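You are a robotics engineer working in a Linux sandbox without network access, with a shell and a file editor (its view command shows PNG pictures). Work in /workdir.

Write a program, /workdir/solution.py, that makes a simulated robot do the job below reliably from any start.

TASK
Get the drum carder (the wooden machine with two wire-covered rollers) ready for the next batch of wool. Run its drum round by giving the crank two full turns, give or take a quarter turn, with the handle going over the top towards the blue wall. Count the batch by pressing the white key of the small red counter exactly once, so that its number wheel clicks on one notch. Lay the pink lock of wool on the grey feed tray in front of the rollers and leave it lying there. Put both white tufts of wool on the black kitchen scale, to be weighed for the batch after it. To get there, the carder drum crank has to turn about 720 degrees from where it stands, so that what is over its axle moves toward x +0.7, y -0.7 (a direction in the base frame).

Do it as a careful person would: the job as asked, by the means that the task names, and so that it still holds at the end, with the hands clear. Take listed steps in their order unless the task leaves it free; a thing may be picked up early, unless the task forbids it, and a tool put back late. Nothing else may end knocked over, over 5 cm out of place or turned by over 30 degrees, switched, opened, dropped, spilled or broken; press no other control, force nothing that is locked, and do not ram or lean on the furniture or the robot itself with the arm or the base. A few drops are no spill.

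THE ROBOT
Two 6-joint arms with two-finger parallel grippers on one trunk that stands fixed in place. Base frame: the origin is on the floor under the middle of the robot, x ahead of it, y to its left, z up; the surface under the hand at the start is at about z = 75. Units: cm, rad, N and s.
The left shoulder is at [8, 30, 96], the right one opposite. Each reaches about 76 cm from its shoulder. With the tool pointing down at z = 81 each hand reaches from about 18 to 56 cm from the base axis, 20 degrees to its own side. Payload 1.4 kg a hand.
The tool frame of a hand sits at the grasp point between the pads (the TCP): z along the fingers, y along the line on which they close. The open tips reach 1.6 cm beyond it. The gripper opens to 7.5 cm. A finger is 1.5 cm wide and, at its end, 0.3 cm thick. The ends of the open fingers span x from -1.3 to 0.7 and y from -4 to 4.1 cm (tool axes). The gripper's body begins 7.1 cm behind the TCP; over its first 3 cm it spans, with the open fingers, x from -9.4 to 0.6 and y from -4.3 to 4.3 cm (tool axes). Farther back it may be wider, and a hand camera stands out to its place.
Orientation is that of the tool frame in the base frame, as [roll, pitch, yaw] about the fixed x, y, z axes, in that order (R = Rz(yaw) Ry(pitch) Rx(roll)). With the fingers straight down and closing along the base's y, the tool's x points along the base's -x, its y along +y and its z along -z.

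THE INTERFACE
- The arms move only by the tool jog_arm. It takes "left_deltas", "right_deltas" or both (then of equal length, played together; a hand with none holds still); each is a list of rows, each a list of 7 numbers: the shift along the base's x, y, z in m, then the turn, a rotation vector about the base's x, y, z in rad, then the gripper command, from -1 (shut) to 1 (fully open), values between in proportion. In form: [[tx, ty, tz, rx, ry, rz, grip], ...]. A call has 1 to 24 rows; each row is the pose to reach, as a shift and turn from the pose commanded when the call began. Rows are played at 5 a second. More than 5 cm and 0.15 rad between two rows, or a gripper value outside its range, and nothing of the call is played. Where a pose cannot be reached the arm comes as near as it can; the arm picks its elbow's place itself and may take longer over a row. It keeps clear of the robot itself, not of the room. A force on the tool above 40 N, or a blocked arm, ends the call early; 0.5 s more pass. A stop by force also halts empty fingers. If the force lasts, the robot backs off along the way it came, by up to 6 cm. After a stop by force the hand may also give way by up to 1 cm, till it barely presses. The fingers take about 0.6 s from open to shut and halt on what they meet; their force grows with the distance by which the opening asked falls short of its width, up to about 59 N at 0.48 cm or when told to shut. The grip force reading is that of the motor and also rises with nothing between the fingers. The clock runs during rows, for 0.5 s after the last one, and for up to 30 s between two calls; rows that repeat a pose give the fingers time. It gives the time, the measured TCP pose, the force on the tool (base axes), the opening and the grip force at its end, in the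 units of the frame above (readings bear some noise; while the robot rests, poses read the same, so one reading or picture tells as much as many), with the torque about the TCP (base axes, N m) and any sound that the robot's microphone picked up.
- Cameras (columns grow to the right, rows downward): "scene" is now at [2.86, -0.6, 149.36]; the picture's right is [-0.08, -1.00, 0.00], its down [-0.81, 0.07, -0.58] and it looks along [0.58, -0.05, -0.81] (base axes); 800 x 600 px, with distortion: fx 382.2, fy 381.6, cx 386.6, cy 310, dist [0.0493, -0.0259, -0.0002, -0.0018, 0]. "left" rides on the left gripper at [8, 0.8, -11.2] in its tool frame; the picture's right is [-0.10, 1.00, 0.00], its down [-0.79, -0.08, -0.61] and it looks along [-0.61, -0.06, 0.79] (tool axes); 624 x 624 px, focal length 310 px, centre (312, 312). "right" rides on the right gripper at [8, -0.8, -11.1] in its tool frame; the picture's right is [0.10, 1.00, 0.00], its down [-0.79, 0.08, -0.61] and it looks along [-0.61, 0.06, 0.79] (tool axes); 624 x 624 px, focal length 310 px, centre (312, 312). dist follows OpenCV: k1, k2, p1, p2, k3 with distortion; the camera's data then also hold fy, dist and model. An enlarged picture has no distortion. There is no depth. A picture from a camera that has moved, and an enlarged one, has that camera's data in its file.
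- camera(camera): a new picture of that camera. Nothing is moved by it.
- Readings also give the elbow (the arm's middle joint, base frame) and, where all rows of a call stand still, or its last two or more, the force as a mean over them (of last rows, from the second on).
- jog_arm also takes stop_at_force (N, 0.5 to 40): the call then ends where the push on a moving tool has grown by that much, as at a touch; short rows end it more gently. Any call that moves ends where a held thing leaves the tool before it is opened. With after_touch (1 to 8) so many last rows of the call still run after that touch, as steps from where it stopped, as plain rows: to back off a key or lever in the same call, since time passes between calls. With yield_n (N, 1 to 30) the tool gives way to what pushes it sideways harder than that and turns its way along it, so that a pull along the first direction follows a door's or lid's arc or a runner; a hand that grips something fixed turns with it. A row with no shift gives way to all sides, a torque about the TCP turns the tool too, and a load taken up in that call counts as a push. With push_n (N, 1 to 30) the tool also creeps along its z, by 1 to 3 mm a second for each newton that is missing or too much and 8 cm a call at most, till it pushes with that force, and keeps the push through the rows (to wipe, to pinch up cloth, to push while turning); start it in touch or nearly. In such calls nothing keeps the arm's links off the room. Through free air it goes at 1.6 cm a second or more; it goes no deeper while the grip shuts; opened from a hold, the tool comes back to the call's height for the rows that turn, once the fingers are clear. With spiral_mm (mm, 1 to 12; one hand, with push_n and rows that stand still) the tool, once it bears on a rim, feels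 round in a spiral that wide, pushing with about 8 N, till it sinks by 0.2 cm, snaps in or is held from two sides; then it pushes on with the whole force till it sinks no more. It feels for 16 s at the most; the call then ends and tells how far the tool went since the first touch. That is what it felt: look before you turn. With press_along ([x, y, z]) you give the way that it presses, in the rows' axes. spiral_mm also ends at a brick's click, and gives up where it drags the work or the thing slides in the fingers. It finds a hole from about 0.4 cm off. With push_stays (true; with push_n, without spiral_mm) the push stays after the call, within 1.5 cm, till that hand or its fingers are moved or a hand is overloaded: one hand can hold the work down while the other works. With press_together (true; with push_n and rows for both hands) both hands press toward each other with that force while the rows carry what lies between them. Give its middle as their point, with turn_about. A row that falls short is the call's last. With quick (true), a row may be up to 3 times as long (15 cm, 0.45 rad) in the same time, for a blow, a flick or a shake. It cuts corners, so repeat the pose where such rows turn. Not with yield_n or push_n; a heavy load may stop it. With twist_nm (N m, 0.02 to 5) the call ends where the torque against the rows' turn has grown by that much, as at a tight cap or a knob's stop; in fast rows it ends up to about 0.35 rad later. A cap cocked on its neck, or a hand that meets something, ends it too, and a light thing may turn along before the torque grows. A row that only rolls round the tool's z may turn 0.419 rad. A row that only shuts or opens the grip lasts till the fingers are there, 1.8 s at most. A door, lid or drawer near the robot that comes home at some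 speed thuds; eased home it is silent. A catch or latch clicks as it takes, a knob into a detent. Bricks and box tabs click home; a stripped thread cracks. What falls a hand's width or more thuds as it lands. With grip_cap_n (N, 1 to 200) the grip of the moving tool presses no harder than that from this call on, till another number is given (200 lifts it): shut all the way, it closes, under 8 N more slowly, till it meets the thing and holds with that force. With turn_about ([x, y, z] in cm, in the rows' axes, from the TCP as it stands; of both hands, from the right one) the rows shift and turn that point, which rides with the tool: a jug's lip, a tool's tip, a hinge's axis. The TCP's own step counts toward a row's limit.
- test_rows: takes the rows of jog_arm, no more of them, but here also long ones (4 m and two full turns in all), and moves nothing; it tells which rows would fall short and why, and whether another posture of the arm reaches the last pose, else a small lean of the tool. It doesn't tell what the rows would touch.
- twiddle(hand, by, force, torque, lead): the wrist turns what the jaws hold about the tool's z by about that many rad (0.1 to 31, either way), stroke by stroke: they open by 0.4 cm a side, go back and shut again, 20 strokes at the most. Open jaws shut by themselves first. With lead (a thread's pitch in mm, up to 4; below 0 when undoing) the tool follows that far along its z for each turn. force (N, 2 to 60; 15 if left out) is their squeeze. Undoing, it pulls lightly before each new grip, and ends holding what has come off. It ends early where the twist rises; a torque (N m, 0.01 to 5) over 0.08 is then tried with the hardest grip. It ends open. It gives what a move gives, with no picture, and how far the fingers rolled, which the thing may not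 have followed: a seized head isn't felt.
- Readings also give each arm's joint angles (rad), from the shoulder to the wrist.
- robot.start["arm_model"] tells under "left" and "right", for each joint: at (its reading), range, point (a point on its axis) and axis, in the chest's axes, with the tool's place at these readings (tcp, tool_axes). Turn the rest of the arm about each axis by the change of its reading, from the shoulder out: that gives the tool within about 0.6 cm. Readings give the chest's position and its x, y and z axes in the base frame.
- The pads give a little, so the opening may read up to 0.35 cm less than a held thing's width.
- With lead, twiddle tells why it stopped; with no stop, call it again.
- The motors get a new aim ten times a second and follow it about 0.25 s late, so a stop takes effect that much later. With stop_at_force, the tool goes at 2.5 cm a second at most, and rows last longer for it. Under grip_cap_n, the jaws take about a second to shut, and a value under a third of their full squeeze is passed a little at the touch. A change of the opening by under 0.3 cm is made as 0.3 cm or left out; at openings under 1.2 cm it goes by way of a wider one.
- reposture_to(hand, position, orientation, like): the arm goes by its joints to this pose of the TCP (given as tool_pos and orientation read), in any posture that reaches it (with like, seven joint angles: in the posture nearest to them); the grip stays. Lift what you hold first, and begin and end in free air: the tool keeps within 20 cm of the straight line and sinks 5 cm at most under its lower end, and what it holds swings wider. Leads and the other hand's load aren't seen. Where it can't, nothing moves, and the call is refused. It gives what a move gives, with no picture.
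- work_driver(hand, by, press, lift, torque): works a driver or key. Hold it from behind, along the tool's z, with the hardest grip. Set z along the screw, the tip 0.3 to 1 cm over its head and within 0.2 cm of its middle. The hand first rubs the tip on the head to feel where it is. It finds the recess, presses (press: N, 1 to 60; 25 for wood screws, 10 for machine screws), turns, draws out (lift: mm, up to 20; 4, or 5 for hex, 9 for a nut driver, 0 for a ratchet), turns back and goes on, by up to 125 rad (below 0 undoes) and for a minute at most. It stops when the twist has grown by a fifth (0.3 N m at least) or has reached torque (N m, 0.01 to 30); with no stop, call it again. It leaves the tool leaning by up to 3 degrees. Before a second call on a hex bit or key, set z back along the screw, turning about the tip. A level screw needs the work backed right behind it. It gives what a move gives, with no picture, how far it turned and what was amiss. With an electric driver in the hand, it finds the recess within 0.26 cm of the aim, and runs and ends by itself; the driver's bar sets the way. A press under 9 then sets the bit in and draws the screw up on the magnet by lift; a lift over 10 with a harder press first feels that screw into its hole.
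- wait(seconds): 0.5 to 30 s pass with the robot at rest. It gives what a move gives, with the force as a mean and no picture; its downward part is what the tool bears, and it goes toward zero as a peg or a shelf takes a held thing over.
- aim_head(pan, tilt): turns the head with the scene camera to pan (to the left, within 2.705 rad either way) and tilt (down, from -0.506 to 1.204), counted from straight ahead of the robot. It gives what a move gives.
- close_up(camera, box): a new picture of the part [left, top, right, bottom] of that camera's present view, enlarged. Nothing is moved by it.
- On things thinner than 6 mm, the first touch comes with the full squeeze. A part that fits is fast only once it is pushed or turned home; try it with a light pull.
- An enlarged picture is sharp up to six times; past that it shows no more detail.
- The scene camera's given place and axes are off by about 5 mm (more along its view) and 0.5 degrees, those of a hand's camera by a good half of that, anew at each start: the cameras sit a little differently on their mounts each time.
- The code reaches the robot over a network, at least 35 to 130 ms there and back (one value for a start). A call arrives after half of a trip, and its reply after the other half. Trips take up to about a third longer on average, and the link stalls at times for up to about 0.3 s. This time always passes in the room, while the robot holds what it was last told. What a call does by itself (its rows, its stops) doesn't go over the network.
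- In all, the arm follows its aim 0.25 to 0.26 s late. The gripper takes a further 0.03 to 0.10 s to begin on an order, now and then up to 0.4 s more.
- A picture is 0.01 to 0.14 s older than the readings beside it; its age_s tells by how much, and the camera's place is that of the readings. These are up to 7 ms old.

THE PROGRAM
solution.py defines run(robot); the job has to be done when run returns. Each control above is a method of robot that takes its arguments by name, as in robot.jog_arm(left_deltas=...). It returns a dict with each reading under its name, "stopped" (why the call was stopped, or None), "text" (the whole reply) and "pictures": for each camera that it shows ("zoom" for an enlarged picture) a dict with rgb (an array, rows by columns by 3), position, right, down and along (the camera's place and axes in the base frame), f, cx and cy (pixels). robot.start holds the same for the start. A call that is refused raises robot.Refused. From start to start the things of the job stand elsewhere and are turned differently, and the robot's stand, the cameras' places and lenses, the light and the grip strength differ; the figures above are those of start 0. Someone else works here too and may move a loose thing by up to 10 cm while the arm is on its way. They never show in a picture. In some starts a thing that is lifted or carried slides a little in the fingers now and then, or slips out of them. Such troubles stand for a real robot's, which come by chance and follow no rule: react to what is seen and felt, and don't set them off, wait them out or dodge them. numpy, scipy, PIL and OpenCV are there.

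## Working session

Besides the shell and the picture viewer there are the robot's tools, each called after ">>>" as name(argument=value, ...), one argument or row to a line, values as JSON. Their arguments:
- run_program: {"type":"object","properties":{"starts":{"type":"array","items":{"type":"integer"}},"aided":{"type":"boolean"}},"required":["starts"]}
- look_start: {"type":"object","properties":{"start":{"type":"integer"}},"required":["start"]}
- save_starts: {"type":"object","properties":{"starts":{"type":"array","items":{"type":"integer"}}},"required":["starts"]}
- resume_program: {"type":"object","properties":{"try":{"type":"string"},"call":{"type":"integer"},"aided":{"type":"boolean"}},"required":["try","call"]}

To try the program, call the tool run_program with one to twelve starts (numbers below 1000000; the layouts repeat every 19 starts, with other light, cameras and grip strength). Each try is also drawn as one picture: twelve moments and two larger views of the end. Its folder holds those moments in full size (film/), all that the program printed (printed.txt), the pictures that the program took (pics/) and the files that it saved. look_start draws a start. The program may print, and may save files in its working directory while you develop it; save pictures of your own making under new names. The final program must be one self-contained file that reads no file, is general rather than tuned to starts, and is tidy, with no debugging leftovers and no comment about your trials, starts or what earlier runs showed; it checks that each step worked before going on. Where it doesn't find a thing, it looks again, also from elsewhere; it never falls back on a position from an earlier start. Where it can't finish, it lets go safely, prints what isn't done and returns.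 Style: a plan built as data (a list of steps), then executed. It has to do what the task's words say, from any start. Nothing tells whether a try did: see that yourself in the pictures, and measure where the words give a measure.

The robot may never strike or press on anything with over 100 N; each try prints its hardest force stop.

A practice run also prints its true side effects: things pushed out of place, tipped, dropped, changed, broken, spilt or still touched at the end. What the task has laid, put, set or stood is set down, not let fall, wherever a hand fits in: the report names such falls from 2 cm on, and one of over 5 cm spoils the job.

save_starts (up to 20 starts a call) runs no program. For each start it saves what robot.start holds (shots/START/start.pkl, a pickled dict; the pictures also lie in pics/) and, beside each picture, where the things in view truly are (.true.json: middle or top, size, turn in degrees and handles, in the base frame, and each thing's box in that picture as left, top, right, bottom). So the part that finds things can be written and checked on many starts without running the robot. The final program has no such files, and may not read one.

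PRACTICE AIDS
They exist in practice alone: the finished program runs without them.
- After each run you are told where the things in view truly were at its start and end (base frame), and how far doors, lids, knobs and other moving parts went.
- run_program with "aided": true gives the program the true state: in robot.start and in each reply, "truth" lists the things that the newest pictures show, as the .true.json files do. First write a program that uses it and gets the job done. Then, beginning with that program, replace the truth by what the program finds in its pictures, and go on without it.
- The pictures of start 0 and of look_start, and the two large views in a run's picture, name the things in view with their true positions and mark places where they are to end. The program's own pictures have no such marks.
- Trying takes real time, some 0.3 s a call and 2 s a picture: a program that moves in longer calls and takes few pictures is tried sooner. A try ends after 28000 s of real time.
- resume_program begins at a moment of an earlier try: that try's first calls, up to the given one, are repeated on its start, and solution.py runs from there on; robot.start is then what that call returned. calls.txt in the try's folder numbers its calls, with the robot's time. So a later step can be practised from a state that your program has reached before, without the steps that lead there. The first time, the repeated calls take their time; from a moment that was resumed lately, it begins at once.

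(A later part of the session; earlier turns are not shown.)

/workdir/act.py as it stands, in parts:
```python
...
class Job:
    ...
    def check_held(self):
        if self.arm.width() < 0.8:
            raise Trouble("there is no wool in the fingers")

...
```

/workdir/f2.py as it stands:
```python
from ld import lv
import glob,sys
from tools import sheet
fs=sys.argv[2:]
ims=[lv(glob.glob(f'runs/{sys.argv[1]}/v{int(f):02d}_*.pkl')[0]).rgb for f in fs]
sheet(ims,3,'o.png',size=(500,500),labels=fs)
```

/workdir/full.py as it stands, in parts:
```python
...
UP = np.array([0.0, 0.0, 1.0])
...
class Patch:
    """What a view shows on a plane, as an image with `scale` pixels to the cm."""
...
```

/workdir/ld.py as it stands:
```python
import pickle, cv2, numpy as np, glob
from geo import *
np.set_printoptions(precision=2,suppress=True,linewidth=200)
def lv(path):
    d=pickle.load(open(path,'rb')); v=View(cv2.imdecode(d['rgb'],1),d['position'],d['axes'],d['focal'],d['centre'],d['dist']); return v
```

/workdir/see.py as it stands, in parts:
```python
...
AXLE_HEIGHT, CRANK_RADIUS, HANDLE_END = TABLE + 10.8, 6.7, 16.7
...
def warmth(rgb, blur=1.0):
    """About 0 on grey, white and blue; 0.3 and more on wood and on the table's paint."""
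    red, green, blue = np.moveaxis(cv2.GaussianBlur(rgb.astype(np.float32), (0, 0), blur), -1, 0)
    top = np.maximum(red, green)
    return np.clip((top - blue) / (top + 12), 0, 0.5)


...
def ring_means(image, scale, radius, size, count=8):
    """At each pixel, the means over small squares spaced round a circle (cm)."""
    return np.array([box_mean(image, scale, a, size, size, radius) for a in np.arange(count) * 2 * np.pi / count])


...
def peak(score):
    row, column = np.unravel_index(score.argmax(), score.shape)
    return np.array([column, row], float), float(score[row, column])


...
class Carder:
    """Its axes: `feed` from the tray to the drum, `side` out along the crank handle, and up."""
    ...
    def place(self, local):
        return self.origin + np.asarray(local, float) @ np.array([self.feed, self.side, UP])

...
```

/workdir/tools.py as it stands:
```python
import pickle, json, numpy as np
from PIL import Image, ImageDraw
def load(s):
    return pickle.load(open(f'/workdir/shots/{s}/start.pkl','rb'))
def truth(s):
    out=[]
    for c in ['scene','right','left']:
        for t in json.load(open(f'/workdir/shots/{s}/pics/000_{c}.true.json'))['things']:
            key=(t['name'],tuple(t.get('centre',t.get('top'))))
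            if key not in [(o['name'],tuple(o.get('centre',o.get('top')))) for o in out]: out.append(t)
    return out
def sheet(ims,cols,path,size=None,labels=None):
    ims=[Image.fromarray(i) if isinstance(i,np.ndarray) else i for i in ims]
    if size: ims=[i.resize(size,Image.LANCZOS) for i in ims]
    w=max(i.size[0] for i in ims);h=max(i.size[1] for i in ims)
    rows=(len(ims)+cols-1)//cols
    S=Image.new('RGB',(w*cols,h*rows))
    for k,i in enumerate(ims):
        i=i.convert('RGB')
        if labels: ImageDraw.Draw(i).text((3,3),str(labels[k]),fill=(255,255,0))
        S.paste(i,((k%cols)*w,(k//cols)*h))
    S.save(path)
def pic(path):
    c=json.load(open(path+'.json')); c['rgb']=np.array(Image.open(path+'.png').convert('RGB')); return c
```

```bash
cd /workdir && for s in 42 43 44; do echo == $s; grep -E '^(FAULT|TROUBLE|shut|down|tufts|pose the wool|STOP|not seen|NOREG)' runs/030_start$s/trace.txt | sed -e 's/lay the pink lock on the feed tray/PINK/; s/put the \(first\|second\) white tuft on the scale/\1/; s/there is no wool in the fingers/empty/; s/, /,/g; s/  */ /g' | grep -v '^TROUBLE.*empty' | uniq | cut -c1-150; done
```

```text
== 42
STOP stopped in row 7 (right hand): the arm was blocked (hand on something outside); the comman [ 65.6 -28.2 91.1] [-0.3,1.5,0.2]
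STOP stopped in row 3 (right hand): the arm was blocked (hand on something outside); the comman [ 63.8 -26.7 79.8] [0.2,-1.4,-0.5]
TROUBLE turn the crank two full turns stopped in row 3 (right hand): the arm was blocked (hand on something outside); the commanded pose is now the me
TROUBLE turn the crank two full turns the crank's handle is not to be seen [([36.4,10.3,76.0],0),([40.5,4.3,76.0],0),([38.0,-9.1,76.1],0)]
tufts [37.4 -8.6 76. ] 132 p0.04 s0.80 [40.2 4.7 76. ] 54 p0.02 s0.82 [35.9 10.4 76. ] 42 p0.31 s0.72
pose the wool [35.6 10.1 77.1] [ 0.4 0.3 -0.9] crowd 0.0
pose the wool [36. 10.5 77.1] [ 0.4 0.3 -0.9] crowd 0.0
shut 2.04 [-0.1 -0.1 -0.2] [([36.4,10.5,76.0],0),([40.5,4.3,76.0],0),([38.0,-9.1,76.1],0)]
FAULT 0.97 [59.4 -6.5 87.9] [([60.1,-3.7,79.0],0),([40.5,4.3,76.0],0),([38.0,-9.1,76.1],0)]
tufts [37.4 -8.6 76. ] 132 p0.04 s0.80 [40.2 4.9 76. ] 54 p0.01 s0.83
not seen the pink lock
tufts [40.2 4.9 76. ] 54 p0.01 s0.86 [37.4 -8.6 76. ] 132 p0.04 s0.77
not seen the pink lock
tufts [37.4 -8.6 76. ] 132 p0.04 s0.83 [40.4 4.9 76. ] 54 p0.02 s0.82 [59.2 -3.3 79. ] 48 p0.30 s0.23
pose the wool [58.9 -3.6 80. ] [ 0.4 0.4 -0.8] crowd 0.0
pose the wool [59.2 -3.5 80. ] [ 0.4 0.4 -0.8] crowd 0.0
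shut 1.12 [-0.2 0.1 -0.2] [([59.3,-2.9,76.7],90),([40.5,4.3,76.0],0),([38.0,-9.1,76.1],0)]
down 1.12 [-4.5,-2.8,6.3] [([65.3,-4.5,79.7],90),([40.5,4.3,76.0],0),([38.0,-9.1,76.1],0)]
tufts [37.4 -8.6 76. ] 132 p0.04 s0.80 [40.2 4.9 76. ] 54 p0.02 s0.82
not seen the pink lock
tufts [40.2 4.9 76. ] 54 p0.02 s0.85 [37.4 -8.6 76. ] 132 p0.04 s0.80
not seen the pink lock
tufts [37.4 -8.6 76. ] 132 p0.04 s0.81 [40.4 4.9 76. ] 54 p0.02 s0.82
not seen the pink lock
tufts [40.2 4.9 76. ] 54 p0.02 s0.76 [67. -3.8 79. ] 29 p0.28 s0.22
TROUBLE PINK the pink lock does not lie on the tray [([64.8,-4.4,79.7],90),([40.5,4.3,76.0],0),([38.0,-9.1,76.1],0)]
tufts [37.4 -8.6 76. ] 132 p0.04 s0.80 [40.2 4.9 76. ] 54 p0.02 s0.82
not seen the pink lock
tufts [40.2 4.9 76. ] 54 p0.01 s0.86 [37.4 -8.6 76. ] 132 p0.04 s0.77
not seen the pink lock
tufts [37.4 -8.6 76. ] 132 p0.04 s0.80 [40.2 4.7 76. ] 54 p0.02 s0.80
not seen the pink lock
tufts [40.2 4.7 76. ] 54 p0.02 s0.75 [66.5 -4. 79. ] 24 p0.29 s0.19
pose the wool [65.9 -4.3 79.9] [ 0.7 0.3 -0.6] crowd 1.5
TROUBLE PINK the wool is not where it was [([64.8,-4.4,79.7],90),([40.5,4.3,76.0],0),([38.0,-9.1,76.1],0)]
tufts [37.4 -8.6 76. ] 132 p0.04 s0.80 [40.2 4.9 76. ] 54 p0.02 s0.84
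not seen the pink lock
tufts [40.2 4.9 76. ] 54 p0.02 s0.85 [37.7 -8.8 76. ] 132 p0.04 s0.78
not seen the pink lock
tufts [40.4 4.9 76. ] 54 p0.02 s0.81 [37.4 -8.6 76. ] 132 p0.04 s0.83
not seen the pink lock
tufts [40.2 4.7 76. ] 54 p0.02 s0.76 [67. -4. 79.] 29 p0.28 s0.22
pose the wool [66.4 -4.3 79.9] [ 0.7 0.4 -0.6] crowd 1.9
shut 1.15 [-0.2 -0.2 -0.3] [([65.2,-5.3,79.7],90),([40.5,4.3,76.0],0),([38.0,-9.1,76.1],0)]
FAULT 0.5 [61.2 -7.1 85.6] [([56.9,0.3,76.0],0),([40.5,4.3,76.0],0),([38.0,-9.1,76.1],0)]
tufts [37.4 -8.6 76. ] 132 p0.04 s0.81 [40.2 4.9 76. ] 54 p0.01 s0.82 [56.7 0.7 76. ] 29 p0.30 s0.69
pose the wool [56.3 0.5 77.1] [ 0.4 0.2 -0.9] crowd 0.0
pose the wool [56.2 0.3 77.1] [ 0.4 0.2 -0.9] crowd 0.0
shut 1.96 [-0.2 -0. -0.2] [([57.0,0.6,76.0],0),([40.5,4.3,76.0],0),([38.0,-9.1,76.1],0)]
down 1.96 [-7.1,-1.8,2.6] [([64.4,-4.2,79.8],9),([40.5,4.3,76.0],0),([38.0,-9.1,76.1],0)]
tufts [37.4 -8.6 76. ] 132 p0.04 s0.81 [40.2 4.9 76. ] 54 p0.02 s0.82 [64. -3.8 79. ] 54 p0.30 s0.07
tufts [37.4 -8.6 76. ] 132 p0.04 s0.81 [40.2 4.9 76. ] 54 p0.02 s0.82 [64. -3.8 79. ] 54 p0.30 s0.06
pose the wool [37.4 -8.5 77. ] [ 0.1 -0.1 -1. ] crowd 0.2
pose the wool [37.5 -8.4 77. ] [ 0.1 -0.1 -1. ] crowd 0.2
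shut 2.24 [-0.1 -0.2 0.1] [([64.5,-4.2,79.0],0),([40.5,4.3,76.0],0),([37.9,-9.2,76.2],1)]
FAULT 1.0 [ 46.8 -36.1 87.6] [([64.5,-4.2,79.0],0),([40.5,4.3,76.0],0),([47.6,-33.1,77.9],0)]
tufts [40.2 4.9 76. ] 54 p0.02 s0.82 [ 47. -33.2 77.8] 42 p0.03 s0.66 [64. -3.8 79. ] 54 p0.30 s0.06
pose the wool [ 46.9 -33.2 78.8] [ 0.1 0.1 -1. ] crowd 0.0
pose the wool [ 47.2 -32.6 78.8] [ 0.1 0.1 -1. ] crowd 0.0
shut 2.24 [ 0. -0.1 0. ] [([64.5,-4.2,79.0],0),([40.5,4.3,76.0],0),([47.3,-33.0,78.0],1)]
down 2.24 [-0.8,0.4,1.4] [([64.5,-4.2,79.0],0),([40.5,4.3,76.0],0),([47.3,-36.1,78.0],1)]
tufts [40.2 4.9 76. ] 54 p0.01 s0.82 [ 46. -35.9 77.8] 36 p0.03 s0.65 [64. -3.8 79. ] 54 p0.30 s0.06
tufts [40.2 4.9 76. ] 54 p0.02 s0.82 [ 46.2 -35.7 77.8] 42 p0.03 s0.64 [64. -3.8 79. ] 54 p0.30 s0.06
pose the wool [40.1 4.8 77. ] [ 0.1 0.1 -1. ] crowd 0.0
pose the wool [40.2 4.9 77. ] [ 0.1 0.1 -1. ] crowd 0.0
TROUBLE second the wool is not where it was [([64.5,-4.2,79.0],0),([43.6,9.8,76.0],0),([46.8,-35.9,77.9],0)]
tufts [43.2 10.2 76. ] 54 p0.02 s0.86 [ 46. -35.9 77.8] 36 p0.03 s0.64 [64. -3.8 79. ] 54 p0.30 s0.06
pose the wool [43. 9.9 77.1] [ 0.2 0.3 -0.9] crowd 0.0
pose the wool [43.3 10.3 77.1] [ 0.2 0.3 -0.9] crowd 0.0
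shut 1.99 [-0. 0. -0.1] [([64.5,-4.2,79.0],0),([43.3,10.1,76.0],1),([46.8,-35.9,77.9],0)]
down 1.99 [1.1,-0.9,2.3] [([64.5,-4.2,79.0],0),([42.2,-31.6,78.4],1),([46.8,-35.9,77.9],0)]
tufts [ 46.2 -35.7 77.8] 42 p0.03 s0.64 [ 41.5 -30.9 77.8] 54 p0.01 s0.50 [64. -3.8 79. ] 54 p0.30 s0.06
== 43
tufts [41.4 4.9 76. ] 48 p0.02 s0.83 [ 40.2 -10.3 76. ] 78 p0.02 s0.71 [36.7 10.2 76. ] 48 p0.29 s0.32
pose the wool [36.4 9.9 77.1] [ 0.3 0.4 -0.9] crowd 0.0
pose the wool [36. 9.4 77.1] [ 0.3 0.4 -0.9] crowd 0.0
shut 2.05 [-0. -0.1 -0.2] [([35.0,10.8,76.0],0),([40.3,6.4,76.0],0),([39.0,-9.7,76.1],0)]
FAULT 0.15 [37.9 4.4 85.9] [([35.2,7.4,76.7],90),([40.3,6.4,76.0],0),([39.0,-9.7,76.1],0)]
tufts [ 40.2 -10.3 76. ] 78 p0.03 s0.74 [41.4 4.9 76. ] 48 p0.02 s0.87 [36.9 6.4 76. ] 54 p0.23 s0.64
pose the wool [36.7 6.1 77.1] [ 0.3 0.4 -0.9] crowd 0.0
pose the wool [37. 7.5 77.1] [ 0.3 0.4 -0.9] crowd 0.0
TROUBLE PINK the wool is not where it was [([35.2,7.4,76.7],90),([40.3,6.4,76.0],0),([39.0,-9.7,76.1],0)]
tufts [ 40.2 -10.3 76. ] 78 p0.03 s0.74 [41.4 4.9 76. ] 48 p0.02 s0.91 [36.9 6.4 76. ] 54 p0.23 s0.64
pose the wool [36.7 6.1 77.1] [ 0.3 0.4 -0.9] crowd 0.0
pose the wool [37.2 7.5 77.1] [ 0.4 0.3 -0.9] crowd 0.0
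shut 1.12 [-0.1 0. -0.1] [([34.5,7.4,76.7],90),([46.1,8.1,76.0],0),([39.0,-9.7,76.1],0)]
FAULT 0.75 [54.8 -5.4 87.2] [([55.0,-6.0,76.0],0),([46.1,8.1,76.0],0),([39.0,-9.7,76.1],0)]
tufts [47.2 6.7 76. ] 48 p0.01 s0.84 [56.2 -6.8 76. ] 54 p0.25 s0.82 [ 40.2 -10.3 76. ] 78 p0.02 s0.68
pose the wool [55.9 -7.2 77.1] [ 0.3 0.4 -0.9] crowd 2.1
pose the wool [55.8 -7.1 77.1] [ 0.2 0.4 -0.9] crowd 1.7
shut 0.0 [ 1.9 -0.7 2.3] [([55.0,-6.0,76.0],0),([46.1,8.1,76.0],0),([39.0,-9.7,76.1],0)]
tufts [47.2 6.7 76. ] 48 p0.01 s0.85 [56.2 -6.8 76. ] 54 p0.25 s0.82 [ 40.2 -10.3 76. ] 78 p0.02 s0.68
pose the wool [55.9 -7.2 77.1] [ 0.3 0.4 -0.9] crowd 2.1
pose the wool [55.8 -7.1 77.1] [ 0.2 0.4 -0.9] crowd 1.7
shut 0.0 [ 1.8 -0.1 1.1] [([55.0,-5.9,75.8],0),([46.1,8.1,76.0],0),([39.0,-9.7,76.1],0)]
tufts [54.2 -5.1 76. ] 54 p0.25 s0.94 [47.2 6.7 76. ] 48 p0.01 s0.85 [ 40.2 -10.3 76. ] 78 p0.02 s0.68
pose the wool [53.9 -5.4 77.1] [ 0.3 0.4 -0.9] crowd 0.8
pose the wool [54. -5.3 77.1] [ 0.3 0.4 -0.9] crowd 0.8
shut 2.08 [ 0. -0.1 -0.3] [([52.5,-4.5,76.0],0),([46.1,8.1,76.0],0),([39.0,-9.7,76.1],0)]
down 1.95 [-4.9,-1.9,2.4] [([63.6,-5.8,79.7],11),([46.1,8.1,76.0],0),([39.0,-9.7,76.1],0)]
tufts [47.2 6.7 76. ] 48 p0.01 s0.85 [ 40.2 -10.3 76. ] 78 p0.02 s0.69 [64.6 -7.1 79. ] 48 p0.28 s0.37
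tufts [47.2 6.7 76. ] 48 p0.01 s0.85 [ 40.2 -10.3 76. ] 78 p0.02 s0.68 [64.6 -7.1 79. ] 48 p0.27 s0.37
pose the wool [ 40.2 -10.4 77. ] [ 0. 0.1 -1. ] crowd 0.0
pose the wool [ 40. -10.8 77. ] [ 0. 0.1 -1. ] crowd 0.0
shut 2.2 [-0. -0. -0.2] [([63.7,-5.7,79.0],0),([46.1,8.1,76.0],0),([38.9,-9.8,76.2],1)]
FAULT 0.7 [ 45.4 -29.9 86.7] [([63.7,-5.7,79.0],0),([46.1,8.1,76.0],0),([45.4,-28.1,77.9],0)]
tufts [47.2 6.7 76. ] 48 p0.01 s0.85 [ 46.5 -29.1 77.8] 48 p0.02 s0.67 [64.6 -7.1 79. ] 48 p0.27 s0.37
pose the wool [ 46.5 -29.1 78.8] [ 0.1 0.1 -1. ] crowd 0.0
pose the wool [ 46.6 -28.8 78.8] [ 0.1 0.1 -1. ] crowd 0.0
shut 2.33 [-0.1 -0. -0. ] [([63.7,-5.7,79.0],0),([46.1,8.1,76.0],0),([45.1,-28.0,78.0],0)]
down 2.23 [-0.7,-0.3,1.6] [([63.7,-5.7,79.0],0),([46.1,8.1,76.0],0),([47.2,-36.6,78.0],1)]
tufts [47.2 6.7 76. ] 48 p0.01 s0.85 [ 48. -37.3 77.8] 42 p0.02 s0.48 [64.6 -7.1 79. ] 48 p0.27 s0.37
tufts [47.2 6.7 76. ] 48 p0.01 s0.85 [ 48. -37.3 77.8] 42 p0.02 s0.49 [64.6 -7.1 79. ] 48 p0.27 s0.37
pose the wool [46.9 6.4 77.1] [ 0.3 0.3 -0.9] crowd 0.0
pose the wool [47. 6.5 77.1] [ 0.3 0.3 -0.9] crowd 0.0
shut 1.92 [ 0.1 -0.1 -0.3] [([63.7,-5.7,79.0],0),([46.4,8.0,76.0],1),([46.7,-36.4,77.9],0)]
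FAULT 0.85 [ 42.3 -29. 86.4] [([63.7,-5.7,79.0],0),([42.3,-27.1,77.8],0),([46.7,-36.4,77.9],0)]
tufts [ 43.3 -28.3 77.8] 48 p0.01 s0.72 [ 48. -37.3 77.8] 42 p0.03 s0.56 [64.6 -7.1 79. ] 48 p0.27 s0.37
pose the wool [ 43.2 -28.4 78.8] [ 0.1 0.1 -1. ] crowd 0.0
pose the wool [ 43.6 -28. 78.8] [ 0.1 0.1 -1. ] crowd 0.0
shut 2.05 [ 0.1 -0.1 -0. ] [([63.7,-5.7,79.0],0),([42.5,-27.2,77.8],1),([46.7,-36.4,77.9],0)]
down 2.05 [2.1,0.1,3.2] [([63.7,-5.7,79.0],0),([42.8,-32.2,77.8],0),([46.7,-36.4,77.9],0)]
tufts [ 43.3 -33.1 77.8] 48 p0.01 s0.70 [ 48. -37.3 77.8] 42 p0.03 s0.61 [64.6 -7.1 79. ] 48 p0.28 s0.37
tufts [ 43.3 -33.1 77.8] 48 p0.01 s0.70 [ 48. -37.3 77.8] 42 p0.03 s0.61 [64.6 -7.1 79. ] 48 p0.27 s0.37
tufts [ 43.3 -33.1 77.8] 48 p0.01 s0.70 [ 48. -37.3 77.8] 42 p0.03 s0.61 [64.6 -7.1 79. ] 48 p0.28 s0.37
== 44
STOP stopped in row 3 (right hand): the arm was blocked (hand on something outside); the comman [ 73.5 -35.6 88.5] [1.2,-0.4,-0.6]
TROUBLE turn the crank two full turns stopped in row 3 (right hand): the arm was blocked (hand on something outside); the commanded pose is now the me
tufts [39.9 6.2 76. ] 48 p0.01 s0.94 [39.4 -8.8 76. ] 174 p0.02 s0.86 [36.4 10.7 76. ] 48 p0.30 s0.68
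pose the wool [36.1 10.4 77.1] [ 0.3 0.4 -0.9] crowd 0.0
pose the wool [36.2 10.5 77.1] [ 0.4 0.3 -0.9] crowd 0.0
shut 2.05 [ 0. 0. -0.1] [([36.5,10.1,76.0],0),([40.3,6.4,76.0],0),([39.5,-9.2,76.1],0)]
FAULT 0.45 [45.4 1.1 85.3] [([46.1,1.0,78.1],15),([40.3,6.4,76.0],0),([39.5,-9.2,76.1],0)]
tufts [39.9 6.2 76. ] 48 p0.02 s0.86 [39.4 -8.8 76. ] 174 p0.02 s0.87 [47.9 1.4 76. ] 42 p0.27 s0.35
pose the wool [47.6 1.1 77.1] [ 0.4 0.3 -0.9] crowd 0.0
pose the wool [47.2 2.8 77.1] [ 0.4 0.3 -0.9] crowd 0.0
shut 1.9 [0.1 0.1 0.1] [([45.9,1.3,78.0],14),([40.3,6.4,76.0],0),([39.5,-9.2,76.1],0)]
down 1.9 [-7.7,-2.1,1.7] [([62.1,-7.3,81.0],13),([40.3,6.4,76.0],0),([39.5,-9.2,76.1],0)]
tufts [39.9 6.2 76. ] 48 p0.01 s0.84 [39.4 -8.8 76. ] 174 p0.02 s0.86 [61.4 -5.4 79. ] 66 p0.24 s0.10
tufts [39.9 6.2 76. ] 48 p0.01 s0.84 [39.4 -8.8 76. ] 174 p0.02 s0.86 [61.4 -5.4 79. ] 66 p0.24 s0.11
pose the wool [39.3 -8.8 77. ] [ 0.1 -0. -1. ] crowd 0.0
pose the wool [38.9 -8.7 77. ] [ 0.1 -0. -1. ] crowd 0.0
shut 2.24 [-0.1 0. -0.1] [([61.1,-6.5,79.0],0),([40.3,6.4,76.0],0),([39.4,-9.2,76.1],0)]
FAULT 0.9 [ 46. -33.3 86.3] [([61.1,-6.5,79.0],0),([40.3,6.4,76.0],0),([45.9,-33.9,77.9],0)]
tufts [39.9 6.2 76. ] 48 p0.01 s0.84 [ 45.5 -33.7 77.8] 36 p0.01 s0.56 [61.4 -5.4 79. ] 66 p0.24 s0.10
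pose the wool [ 45.5 -33.7 78.8] [ 0.1 0.1 -1. ] crowd 0.0
pose the wool [ 45.6 -33.6 78.8] [ 0.1 0.1 -1. ] crowd 0.0
shut 2.09 [ 0. 0.1 -0.2] [([61.1,-6.5,79.0],0),([40.3,6.4,76.0],0),([46.0,-33.9,77.9],0)]
down 2.09 [0.0,-0.8,2.8] [([61.1,-6.5,79.0],0),([40.3,6.4,76.0],0),([47.8,-36.5,78.0],1)]
tufts [39.9 6.2 76. ] 48 p0.01 s0.84 [ 47.3 -35.7 77.8] 48 p0.01 s0.49 [61.4 -5.4 79. ] 66 p0.24 s0.10
pose the wool [39.8 6. 77.1] [ 0.2 0.2 -1. ] crowd 0.0
pose the wool [40.1 6.6 77.1] [ 0.2 0.2 -1. ] crowd 0.0
shut 2.01 [-0. -0. -0.2] [([61.1,-6.5,79.0],0),([40.4,6.3,76.0],0),([47.2,-36.2,77.9],0)]
FAULT 0.5 [ 39.9 -13.8 84.6] [([61.1,-6.5,79.0],0),([40.1,-14.0,76.0],0),([47.2,-36.2,77.9],0)]
tufts [ 39.9 -14.1 76. ] 54 p0.01 s0.83 [ 47.3 -35.7 77.8] 48 p0.01 s0.49 [61.4 -5.4 79. ] 66 p0.24 s0.11
pose the wool [ 39.9 -14.1 77. ] [ 0.1 0.1 -1. ] crowd 0.1
pose the wool [ 40. -13.8 77. ] [ 0.1 0.1 -1. ] crowd 0.0
shut 2.05 [-0.2 -0.1 -0.2] [([61.1,-6.5,79.0],0),([40.2,-14.2,76.0],0),([47.2,-36.2,77.9],0)]
down 2.05 [0.8,-0.1,2.1] [([61.1,-6.5,79.0],0),([43.5,-31.9,77.8],0),([47.2,-36.2,77.9],0)]
tufts [ 42.8 -31.7 77.8] 48 p0.01 s0.72 [ 47.3 -35.7 77.8] 48 p0.01 s0.60 [61.4 -5.4 79. ] 66 p0.24 s0.10
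tufts [ 42.8 -31.7 77.8] 48 p0.01 s0.72 [ 47.3 -35.7 77.8] 48 p0.01 s0.60 [61.4 -5.4 79. ] 66 p0.24 s0.11
tufts [ 42.8 -31.7 77.8] 48 p0.01 s0.72 [ 47.3 -35.7 77.8] 48 p0.01 s0.60 [61.4 -5.4 79. ] 66 p0.24 s0.10
```

```bash
cd /workdir && grep -B4 -A22 "63.8 -26.7" runs/030_start42/trace.txt | grep -v -E '^(fly)' | cut -c1-120; ls runs/030_start42/v*.pkl | head -14 | tr '\n' ' '; python f2.py 030_start42 5 6 7 8 9 10
```

```text
522>522 [512] H d0.7 n-0.4 w-0.1 f4.4 g1.99
540>539 [530] H d0.5 n-0.7 w-0.1 f4.5 g1.99
557>557 [548] H d0.2 n-0.9 w-0.2 f4.5 g2.02
575>573 [565] H d-0.2 n-1.1 w-0.2 f4.6 g2.02
STOP stopped in row 3 (right hand): the arm was blocked (hand on something outside); the comman [ 63.8 -26.7  79.8] [0.2
591>586 [582] H d-0.8 n-1.2 w-0.1 f4.9 g2.02
TROUBLE turn the crank two full turns stopped in row 3 (right hand): the arm was blocked (hand on something outside); th
calib [ 0.6 -0.5  1.1] [ 0.  2. -8. 13.  1. -5.]
TROUBLE turn the crank two full turns the crank's handle is not to be seen [([36.4, 10.3, 76.0], 0), ([40.5, 4.3, 76.0],
calib [ 0.1 -0.1  0.3] [ 0.  2. -8. 13.  1. -5.]
handlescore 0.12
handle -138.0 [ 0. -0.  0.]
calib [-0.1  0.5 -0.2] [ 1.  2. -8. 13.  1. -5.]
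handlescore 0.13
handle -138.0 [ 0.  -0.   0.1]
creep [-0.1  0.1 -0.2] 125.0
creep [ 0.1 -0.   0.2] 113.0
599>598 [596] H d-0.1 n0.1 w-0.5 f5.0 g1.99
616>612 [605] C d0.3 n0.3 w-0.2 f4.3 g2.63
630>624 [616] C d0.2 n0.3 w-0.3 f4.6 g2.63
642>644 [636] C d0.1 n0.3 w-0.4 f4.5 g2.63
662>669 [659] C d-0.4 n0.3 w-0.4 f4.1 g2.60
687>695 [681] C d-0.8 n0.3 w-0.4 f3.6 g2.63
713>712 [699] H d-0.5 n0.3 w-0.3 f1.9 g1.99
runs/030_start42/v01_survey.pkl runs/030_start42/v02_survey.pkl runs/030_start42/v03_hand.pkl runs/030_start42/v04_hand.pkl runs/030_start42/v05_hand.pkl runs/030_start42/v06_hand.pkl runs/030_start42/v07_hand.pkl runs/030_start42/v08_hand.pkl runs/030_start42/v09_survey.pkl runs/030_start42/v100_near.pkl runs/030_start42/v101_near.pkl runs/030_start42/v102_near.pkl runs/030_start42/v103_near.pkl runs/030_start42/v104_near.pkl 
```

View /workdir/o.png

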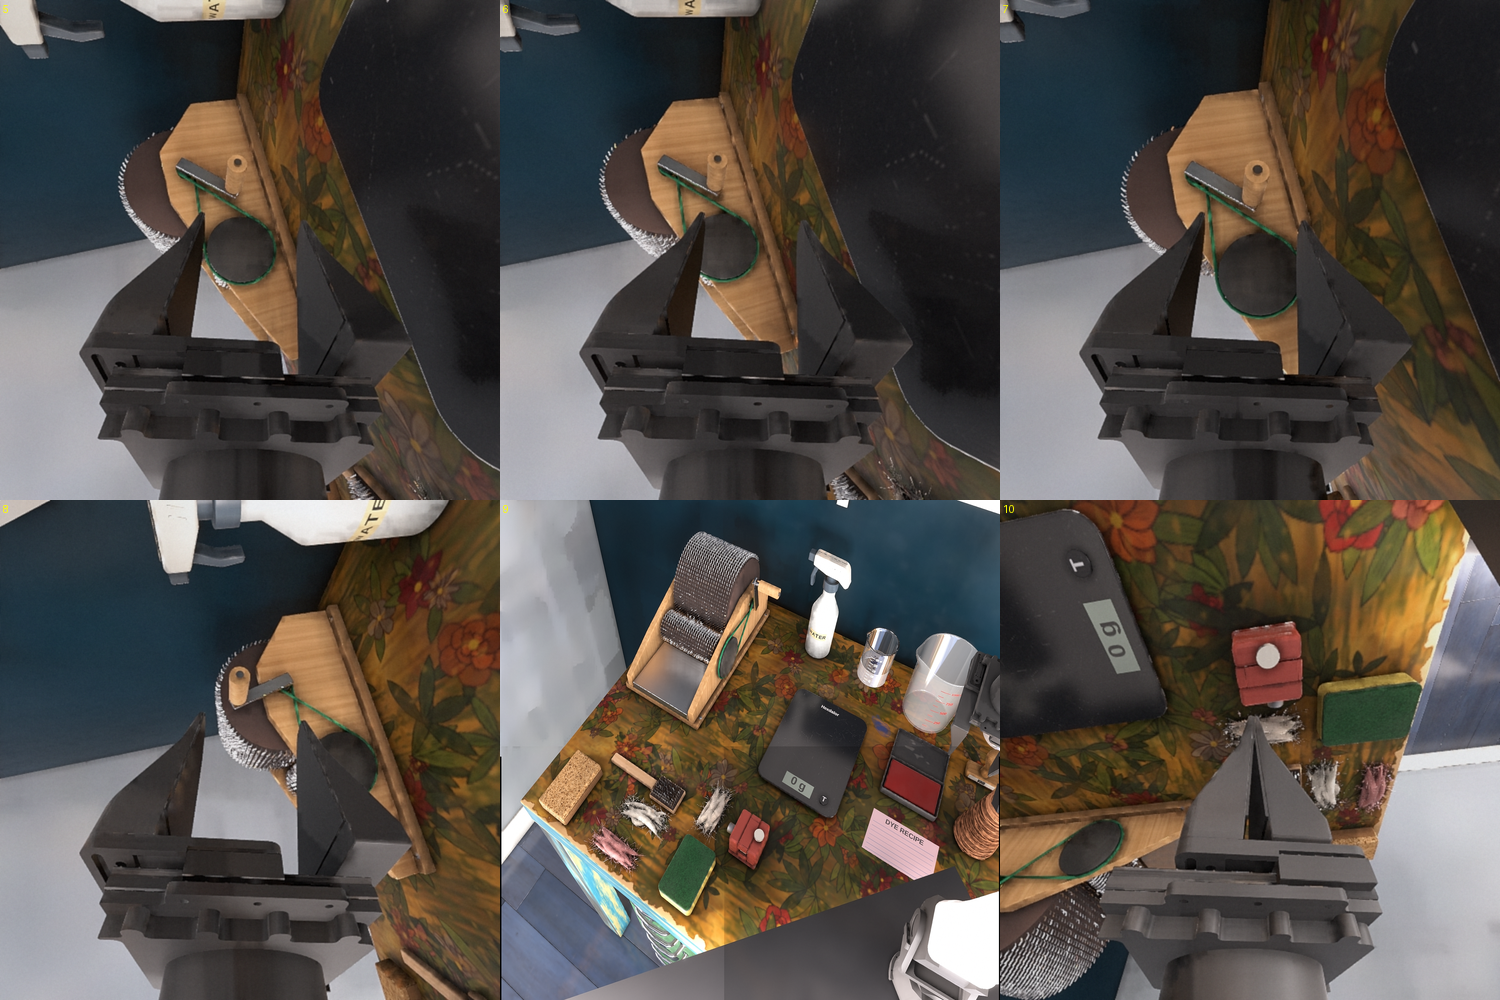

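```bash
cd /workdir && for s in 42 43 44 45 46; do echo == $s $(grep '^carder' runs/030_start$s/trace.txt); grep '^calib' runs/030_start$s/trace.txt | head -9 | sed 's/calib//; s/  */ /g' | tr '\n' ';'; echo; grep -E '^[-0-9]*>' runs/030_start$s/trace.txt | python -c "
import sys,re,numpy as np
a=np.array([[float(x) for x in re.findall(r' [dnw](-?[\d.]+)',l)] for l in sys.stdin]);print('  d n w min',a.min(0),'max',a.max(0),len(a))"; done
cat > f10.py <<'EOF'
import see,sys,glob,re
see.say=lambda *a:None
from see import *
from ld import lv
def sc(view,carder,mode):
    axle = carder.place([0, HANDLE_END, AXLE_HEIGHT])
    patch = Patch(view, axle, CRANK_RADIUS + 3, 16, carder.feed, UP)
    r,g,b=np.moveaxis(cv2.GaussianBlur(patch.rgb.astype(np.float32),(0,0),0.7),-1,0)
    colour = warmth(patch.rgb, 0.7) if mode==0 else (np.log(np.maximum(r-b,0)+30)/3 if mode==1 else np.clip(r-b,0,90)/200)
    score = np.sort(ring_means(colour, 16, 0.68, 0.15), 0)[1] - ring_means(colour, 16, 0.2, 0.15).max(0)
    off = abs(np.linalg.norm(patch.points - axle, axis=2) - CRANK_RADIUS)
    S=cv2.GaussianBlur(score, (0, 0), 1) * (off < 1.5)
    p,s=peak(S); cv2.circle(S,tuple(int(x) for x in p),20,0,-1); return p/16,s,peak(S)[1]
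for d in sorted(glob.glob('runs/02[39]_*')+glob.glob('runs/030_*')):
    t=open(d+'/trace.txt').read(); x,y,_=[float(q) for q in re.findall(r'carder \[(.*?)\]',t)[0].split()][:3]; c=Carder(x,y,-np.pi/4)
    out=[]
    for f in sorted(glob.glob(d+'/v0?_*.pkl'))[1:]:
        if 'survey' in f:
            if out: break
            continue
        v=lv(f); R=[sc(v,c,m) for m in (0,1,2)]
        out.append([R[0][1],R[1][1],R[2][1],R[0][2],R[1][2],R[2][2],np.linalg.norm(R[1][0]-R[0][0]),np.linalg.norm(R[2][0]-R[0][0])])
    o=np.array(out); print(d[5:],len(o),'min true',o[:,:3].min(0),'max false',o[:,3:6].max(0),'diff',o[:,6:].max(0))
EOF
python f10.py
```

```text
== 42 carder [ 78.9 -19.9 -0.8 0.2] 0.94
 [ 2. 0.7 -2.7] [ 1. 6. -7. 8. 2. -4.]; [-0. 0.4 0.4] [ 2. 5. -7. 9. 2. -4.]; [ 0.6 -0.5 1.1] [ 0. 2. -8. 13. 1. -5.]; [ 0.1 -0.1 0.3] [ 0. 2. -8. 13. 1. -5.]; [-0.1 0.5 -0.2] [ 1. 2. -8. 13. 1. -5.]; [-0. 0.1 -1.9] [ 1. 6. -7. 8. 2. -4.]; [ 0.8 -0.9 -0.7] [-1. 7. -6. 6. 1. -6.]; [ 0.1 -0.2 -0.1] [-2. 7. -6. 6. 1. -7.]; [-0. -0.6 0.6] [-3. 6. -6. 8. -0. -8.];
  d n w min [-1.2 -1.2 -0.5] max [1.3 0.5 0.7] 42
== 43 carder [ 80.5 -21.6 -0.8 1.5] 0.86
 [ 2.1 -1.4 -0.9] [-3. 3. -6. 5. -3. -1.]; [0.1 0.1 0.1] [-3. 3. -6. 6. -3. -1.]; [-0.2 -0.3 -0.2] [-3. 3. -5. 5. -3. -1.]; [ 0.7 -1.3 -0.8] [-4. 3. -3. 2. -0. -3.]; [-0. -0.2 -0. ] [-4. 3. -3. 2. -1. -3.]; [-1.3 -0.5 0.3] [-4. 1. -1. 2. -2. -3.]; [-0.3 0.2 0.1] [-3. 1. -1. 3. -2. -3.]; [ 0.4 -0.1 -0. ] [-4. 1. -1. 3. -2. -3.]; [-0.1 0.1 0.1] [-4. 1. -1. 3. -2. -3.];
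  d n w min [-0.8 -0.6 -0.7] max [1.1 0.3 0.5] 40
== 44 carder [ 79.3 -20.1 -0.8 -0. ] 0.87
 [-1.1 0.1 0.8] [ 1. -2. 3. -3. 2. -1.]; [-0. 0.1 -0.2] [ 1. -2. 3. -3. 2. -1.]; [-0. -0.3 -0.1] [ 1. -2. 3. -3. 2. -1.]; [-0.1 0.2 -0. ] [ 1. -2. 3. -3. 1. -1.]; [0.2 0.1 0.3] [ 1. -2. 3. -3. 2. -1.]; [-0.3 0.8 0.4] [ 2. -2. 2. -2. 1. 1.]; [-0.1 0.2 -0. ] [ 2. -2. 2. -2. 1. 1.]; [ 0.6 -0.3 -0.4] [ 2. -1. 1. -2. 2. 0.]; [ 0.2 -0.2 -0.1] [ 2. -1. 1. -2. 2. -0.];
  d n w min [-0.7 -0.6 -0.7] max [1.2 0.5 0.7] 45
== 45 carder [ 78.9 -27.1 -0.8 -0.9] 0.93
 [-0.9 0.6 0.4] [ 2. -1. 3. -3. 3. 1.]; [-0.1 0.1 -0.1] [ 2. -1. 3. -4. 3. 1.]; [ 0.1 -0.1 0. ] [ 2. -1. 3. -3. 3. 1.]; [-0.1 0.5 0.6] [ 2. -2. 2. -3. 2. 2.]; [ 0. 0.1 -0. ] [ 2. -2. 2. -3. 2. 2.]; [ 0.5 -0.2 -0.3] [ 2. -0. 1. -2. 3. 1.]; [ 0.1 -0.1 0. ] [ 2. -0. 1. -2. 3. 1.]; [-0.1 0. -0. ] [ 2. -1. 1. -2. 3. 1.]; [ 0.1 -0.1 -0.1] [ 2. -0. 1. -2. 3. 1.];
  d n w min [-0.7 -0.3 -0.6] max [1.1 0.6 0.6] 44
== 46 carder [ 80.1 -20.6 -0.8 0.8] 0.89
 [ 0.2 0. -0.6] [ 0. 2. -1. -1. 1. 3.]; [0. 0.2 0.1] [ 0. 2. -1. -1. 1. 3.]; [ 0. -0.1 -0.1] [ 0. 2. -1. -1. 1. 3.]; [-0. 0.1 0.7] [ 0. 1. -2. -0. 1. 4.]; [-0. 0.1 0. ] [ 0. 1. -2. -0. 1. 4.]; [ 0.4 -0.7 -0.3] [-0. 1. -1. 0. 1. 3.]; [ 0.2 -0.1 0.1] [-0. 1. -2. 1. 1. 3.]; [-0.1 0.1 -0.1] [-0. 1. -1. 0. 1. 3.]; [ 0.1 -0. 0.1] [-0. 1. -2. 1. 1. 3.];
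  d n w min [-0.8 -0.4 -0.7] max [1.1 0.3 0.3] 43
023_start20 3 min true [0.37 0.29 0.22] max false [0.06 0.08 0.08] diff [0.09 0.09]
023_start22 3 min true [0.38 0.29 0.22] max false [0.08 0.09 0.07] diff [0.06 0.06]
023_start24 3 min true [0.38 0.25 0.22] max false [0.07 0.09 0.08] diff [0.06 0.06]
023_start25 3 min true [0.32 0.24 0.16] max false [0.07 0.07 0.05] diff [0.06 0.06]
023_start26 3 min true [0.36 0.23 0.19] max false [0.05 0.07 0.07] diff [0. 0.]
023_start27 3 min true [0.24 0.28 0.32] max false [0.06 0.09 0.1 ] diff [0.   0.06]
023_start28 3 min true [0.39 0.3  0.24] max false [0.1  0.09 0.08] diff [0. 0.]
023_start31 3 min true [0.38 0.32 0.26] max false [0.05 0.08 0.07] diff [0.06 0.06]
029_start24 3 min true [0.38 0.25 0.22] max false [0.08 0.14 0.11] diff [0.   0.06]
029_start26 3 min true [0.34 0.21 0.17] max false [0.05 0.07 0.07] diff [0. 0.]
029_start40 5 min true [0.31 0.2  0.19] max false [0.06 0.08 0.06] diff [0.06 0.06]
029_start41 3 min true [0.4  0.32 0.25] max false [0.06 0.08 0.08] diff [0. 0.]
030_start42 6 min true [0.07 0.18 0.24] max false [0.04 0.09 0.1 ] diff [0.09 0.09]
030_start43 3 min true [0.42 0.28 0.21] max false [0.07 0.1  0.09] diff [0.   0.06]
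030_start44 5 min true [0.35 0.31 0.25] max false [0.08 0.09 0.11] diff [0.06 0.06]
030_start45 3 min true [0.23 0.26 0.29] max false [0.03 0.11 0.15] diff [0.06 0.06]
030_start46 3 min true [0.36 0.3  0.23] max false [0.05 0.08 0.07] diff [0.   0.06]
```

```bash
cd /workdir; ls; wc -l head.txt geo.py see.py act.py dbg.py build.py; cat head.txt geo.py build.py dbg.py
```

```text
__pycache__
act.py
build.py
crank_test.py
crankplan.py
crankplan2.py
d1.py
d2.py
d3.py
d4.py
d5.py
d6.py
d7.py
d8.py
d9.py
data.py
dbg.py
dev.py
e1.py
e10.py
e2.py
e3.py
e4.py
e5.py
e6.py
e7.pkl
e7.py
e8.py
e9.py
f1.py
f10.py
f2.py
f3.py
f4.py
f5.py
f6.py
f7.py
f8.py
f9.py
full.py
geo.py
head.txt
kin.py
ld.py
m3.py
m4.py
m5.py
m6.py
m7.py
meas.py
meas2.py
o.png
pics
reg.py
runs
see.py
shots
solution.py
start0
tmp
tools.py
    1 head.txt
   94 geo.py
  301 see.py
  655 act.py
   23 dbg.py
    7 build.py
 1081 total
"""Gets the drum carder ready."""
import cv2
import numpy as np
from scipy.optimize import least_squares, minimize
from scipy.spatial.transform import Rotation

TABLE = 75.0
UP = np.array([0.0, 0.0, 1.0])


# ---------------------------------------------------------------- geometry

def turn(vector):
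    return cv2.Rodrigues(np.asarray(vector, float))[0]


def turn_between(start, end):
    return Rotation.from_matrix(end @ start.T).as_rotvec()


def heading(angle):
    return np.array([np.cos(angle), np.sin(angle), 0.0])


def wrap(angle, period=2 * np.pi):
    return (angle + period / 2) % period - period / 2


def pointing_down(yaw, lean=0.0, toward=None):
    """Fingers down, closing across `yaw`, their tips leaning toward the heading `toward`."""
    toward = yaw if toward is None else toward
    return turn(lean * np.cross(heading(toward), UP)) @ turn(yaw * UP) @ np.diag([-1.0, 1.0, -1.0])


class View:
    """A picture with its camera."""

    def __init__(self, rgb, position, axes, focal, centre, dist=None):
        self.rgb, self.position, self.axes = rgb, np.asarray(position, float), axes
        self.focal, self.centre, self.dist = np.asarray(focal, float), np.asarray(centre, float), dist

    @classmethod
    def of(cls, picture):
        axes = Rotation.from_matrix(np.column_stack([picture[k] for k in ("right", "down", "along")]))
        return cls(picture["rgb"], picture["position"], axes.as_matrix(),
                   (picture["f"], picture.get("fy", picture["f"])),
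                   (picture["cx"], picture["cy"]), picture.get("dist"))

    def moved(self, rotation, shift):
        return View(self.rgb, self.position + shift, rotation @ self.axes, self.focal, self.centre, self.dist)

    def project(self, points):
        local = (np.asarray(points, float) - self.position) @ self.axes
        x, y = np.moveaxis(local[..., :2] / np.maximum(local[..., 2:], 1e-2), -1, 0)
        if self.dist is not None:
            k1, k2, p1, p2, k3 = self.dist
            r = np.minimum(x * x + y * y, 2.5)
            gain = 1 + r * (k1 + r * (k2 + r * k3))
            x, y = (x * gain + 2 * p1 * x * y + p2 * (r + 2 * x * x),
                    y * gain + 2 * p2 * x * y + p1 * (r + 2 * y * y))
        return np.stack([x, y], -1) * self.focal + self.centre

    def sample(self, image, points):
        """Values of `image` where a two-dimensional array of points shows; zero outside."""
        pixels = np.clip(self.project(points), -9, 9999).astype(np.float32)
        return cv2.remap(image, pixels[..., 0], pixels[..., 1], cv2.INTER_LINEAR)


def stitch(tiles):
    """One view from enlarged pictures that share a camera pose."""
    focal = tiles[0].focal
    low = np.min([-t.centre / t.focal for t in tiles], 0)
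    high = np.max([(t.rgb.shape[1::-1] - t.centre) / t.focal for t in tiles], 0)
    width, height = ((high - low) * focal).astype(int)
    centre, canvas = -low * focal, np.zeros((height, width, 3), np.uint8)
    for tile in tiles:
        scale = focal / tile.focal
        cv2.warpAffine(tile.rgb, np.c_[np.diag(scale), centre - tile.centre * scale], (width, height),
                       canvas, borderMode=cv2.BORDER_TRANSPARENT)
    return View(canvas, tiles[0].position, tiles[0].axes, focal, centre)


class Patch:
    """What a view shows on a plane, as an image with `scale` pixels to the cm."""

    def __init__(self, view, middle, half, scale, across=(1, 0, 0), down=(0, 1, 0)):
        self.scale, self.axes = scale, np.array([across, down], float)
        half = np.ones(2) * half
        self.corner = np.asarray(middle, float) - half @ self.axes
        self.points = self.point(np.dstack(np.meshgrid(*[np.arange(2 * h * scale) for h in half])))
        self.rgb = view.sample(view.rgb, self.points)
        self.seen = view.sample((view.rgb.max(2) > 0).astype(np.uint8), self.points) > 0

    def point(self, pixel):
        return self.corner + np.asarray(pixel) / self.scale @ self.axes
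import sys
final=len(sys.argv)>1
g=open('geo.py').read().replace('import cv2\n','from itertools import product\n\nimport cv2\n',1)
s=open('head.txt').read()+g+'\n\n'+open('see.py').read().split('#BEGIN\n')[1]+'\n\n'+open('act.py').read().split('#BEGIN\n')[1]
if final: s=''.join(l for l in s.splitlines(True) if not l.rstrip().endswith('#DBG'))
else: s+='\n\n'+open('dbg.py').read()
open('solution.py','w').write(s)
import pickle as _pk
np.set_printoptions(precision=1,suppress=True,linewidth=250)
_N=[0]
def say(*a):
    with open('trace.txt','a') as f: print(*a,file=f)
def keep(tag,v):
    _N[0]+=1;d=dict(v.__dict__);d['rgb']=cv2.imencode('.png',v.rgb)[1];_pk.dump(d,open('v%02d_%s.pkl'%(_N[0],tag),'wb'))
def truth_crank(robot):
    if 'truth' not in robot.start: return ''
    return [round(t['now']) for t in robot.camera(camera='right').get('truth',[]) if 'drum crank' in t['name']]
def truth_wool(robot):
    if 'truth' not in robot.start: return ''
    return [(t['centre'],t['tilt']) for t in robot.camera(camera='right').get('truth',[]) if 'wool' in t['name']]
FAULTS=[(0.45,None,0.9,None,0.5),(0.97,None,0.5,None,1.0),(0.15,0.75,None,0.7,None,0.85),(0.6,None,1.0,None,0.25)]
def fault(job,goal,axes):
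    """test only: drop the wool part way"""
    if not hasattr(job,'faults'):
        job.faults=list(FAULTS[int(abs(job.robot.start['right_joint angles'][0])*1000+abs(job.robot.start['left_tool_pos'][0])*100)%len(FAULTS)]) if FAULTS else []
    if job.faults:
        share=job.faults.pop(0)
        if share is not None:
            p,A=job.arm.pose()
            job.arm.move(p+share*(goal-p),turn(share*turn_between(A,axes))@A); job.arm.grip(4.0); job.arm.grip(0); say('FAULT',share,job.arm.pose()[0],truth_wool(job.robot))
```

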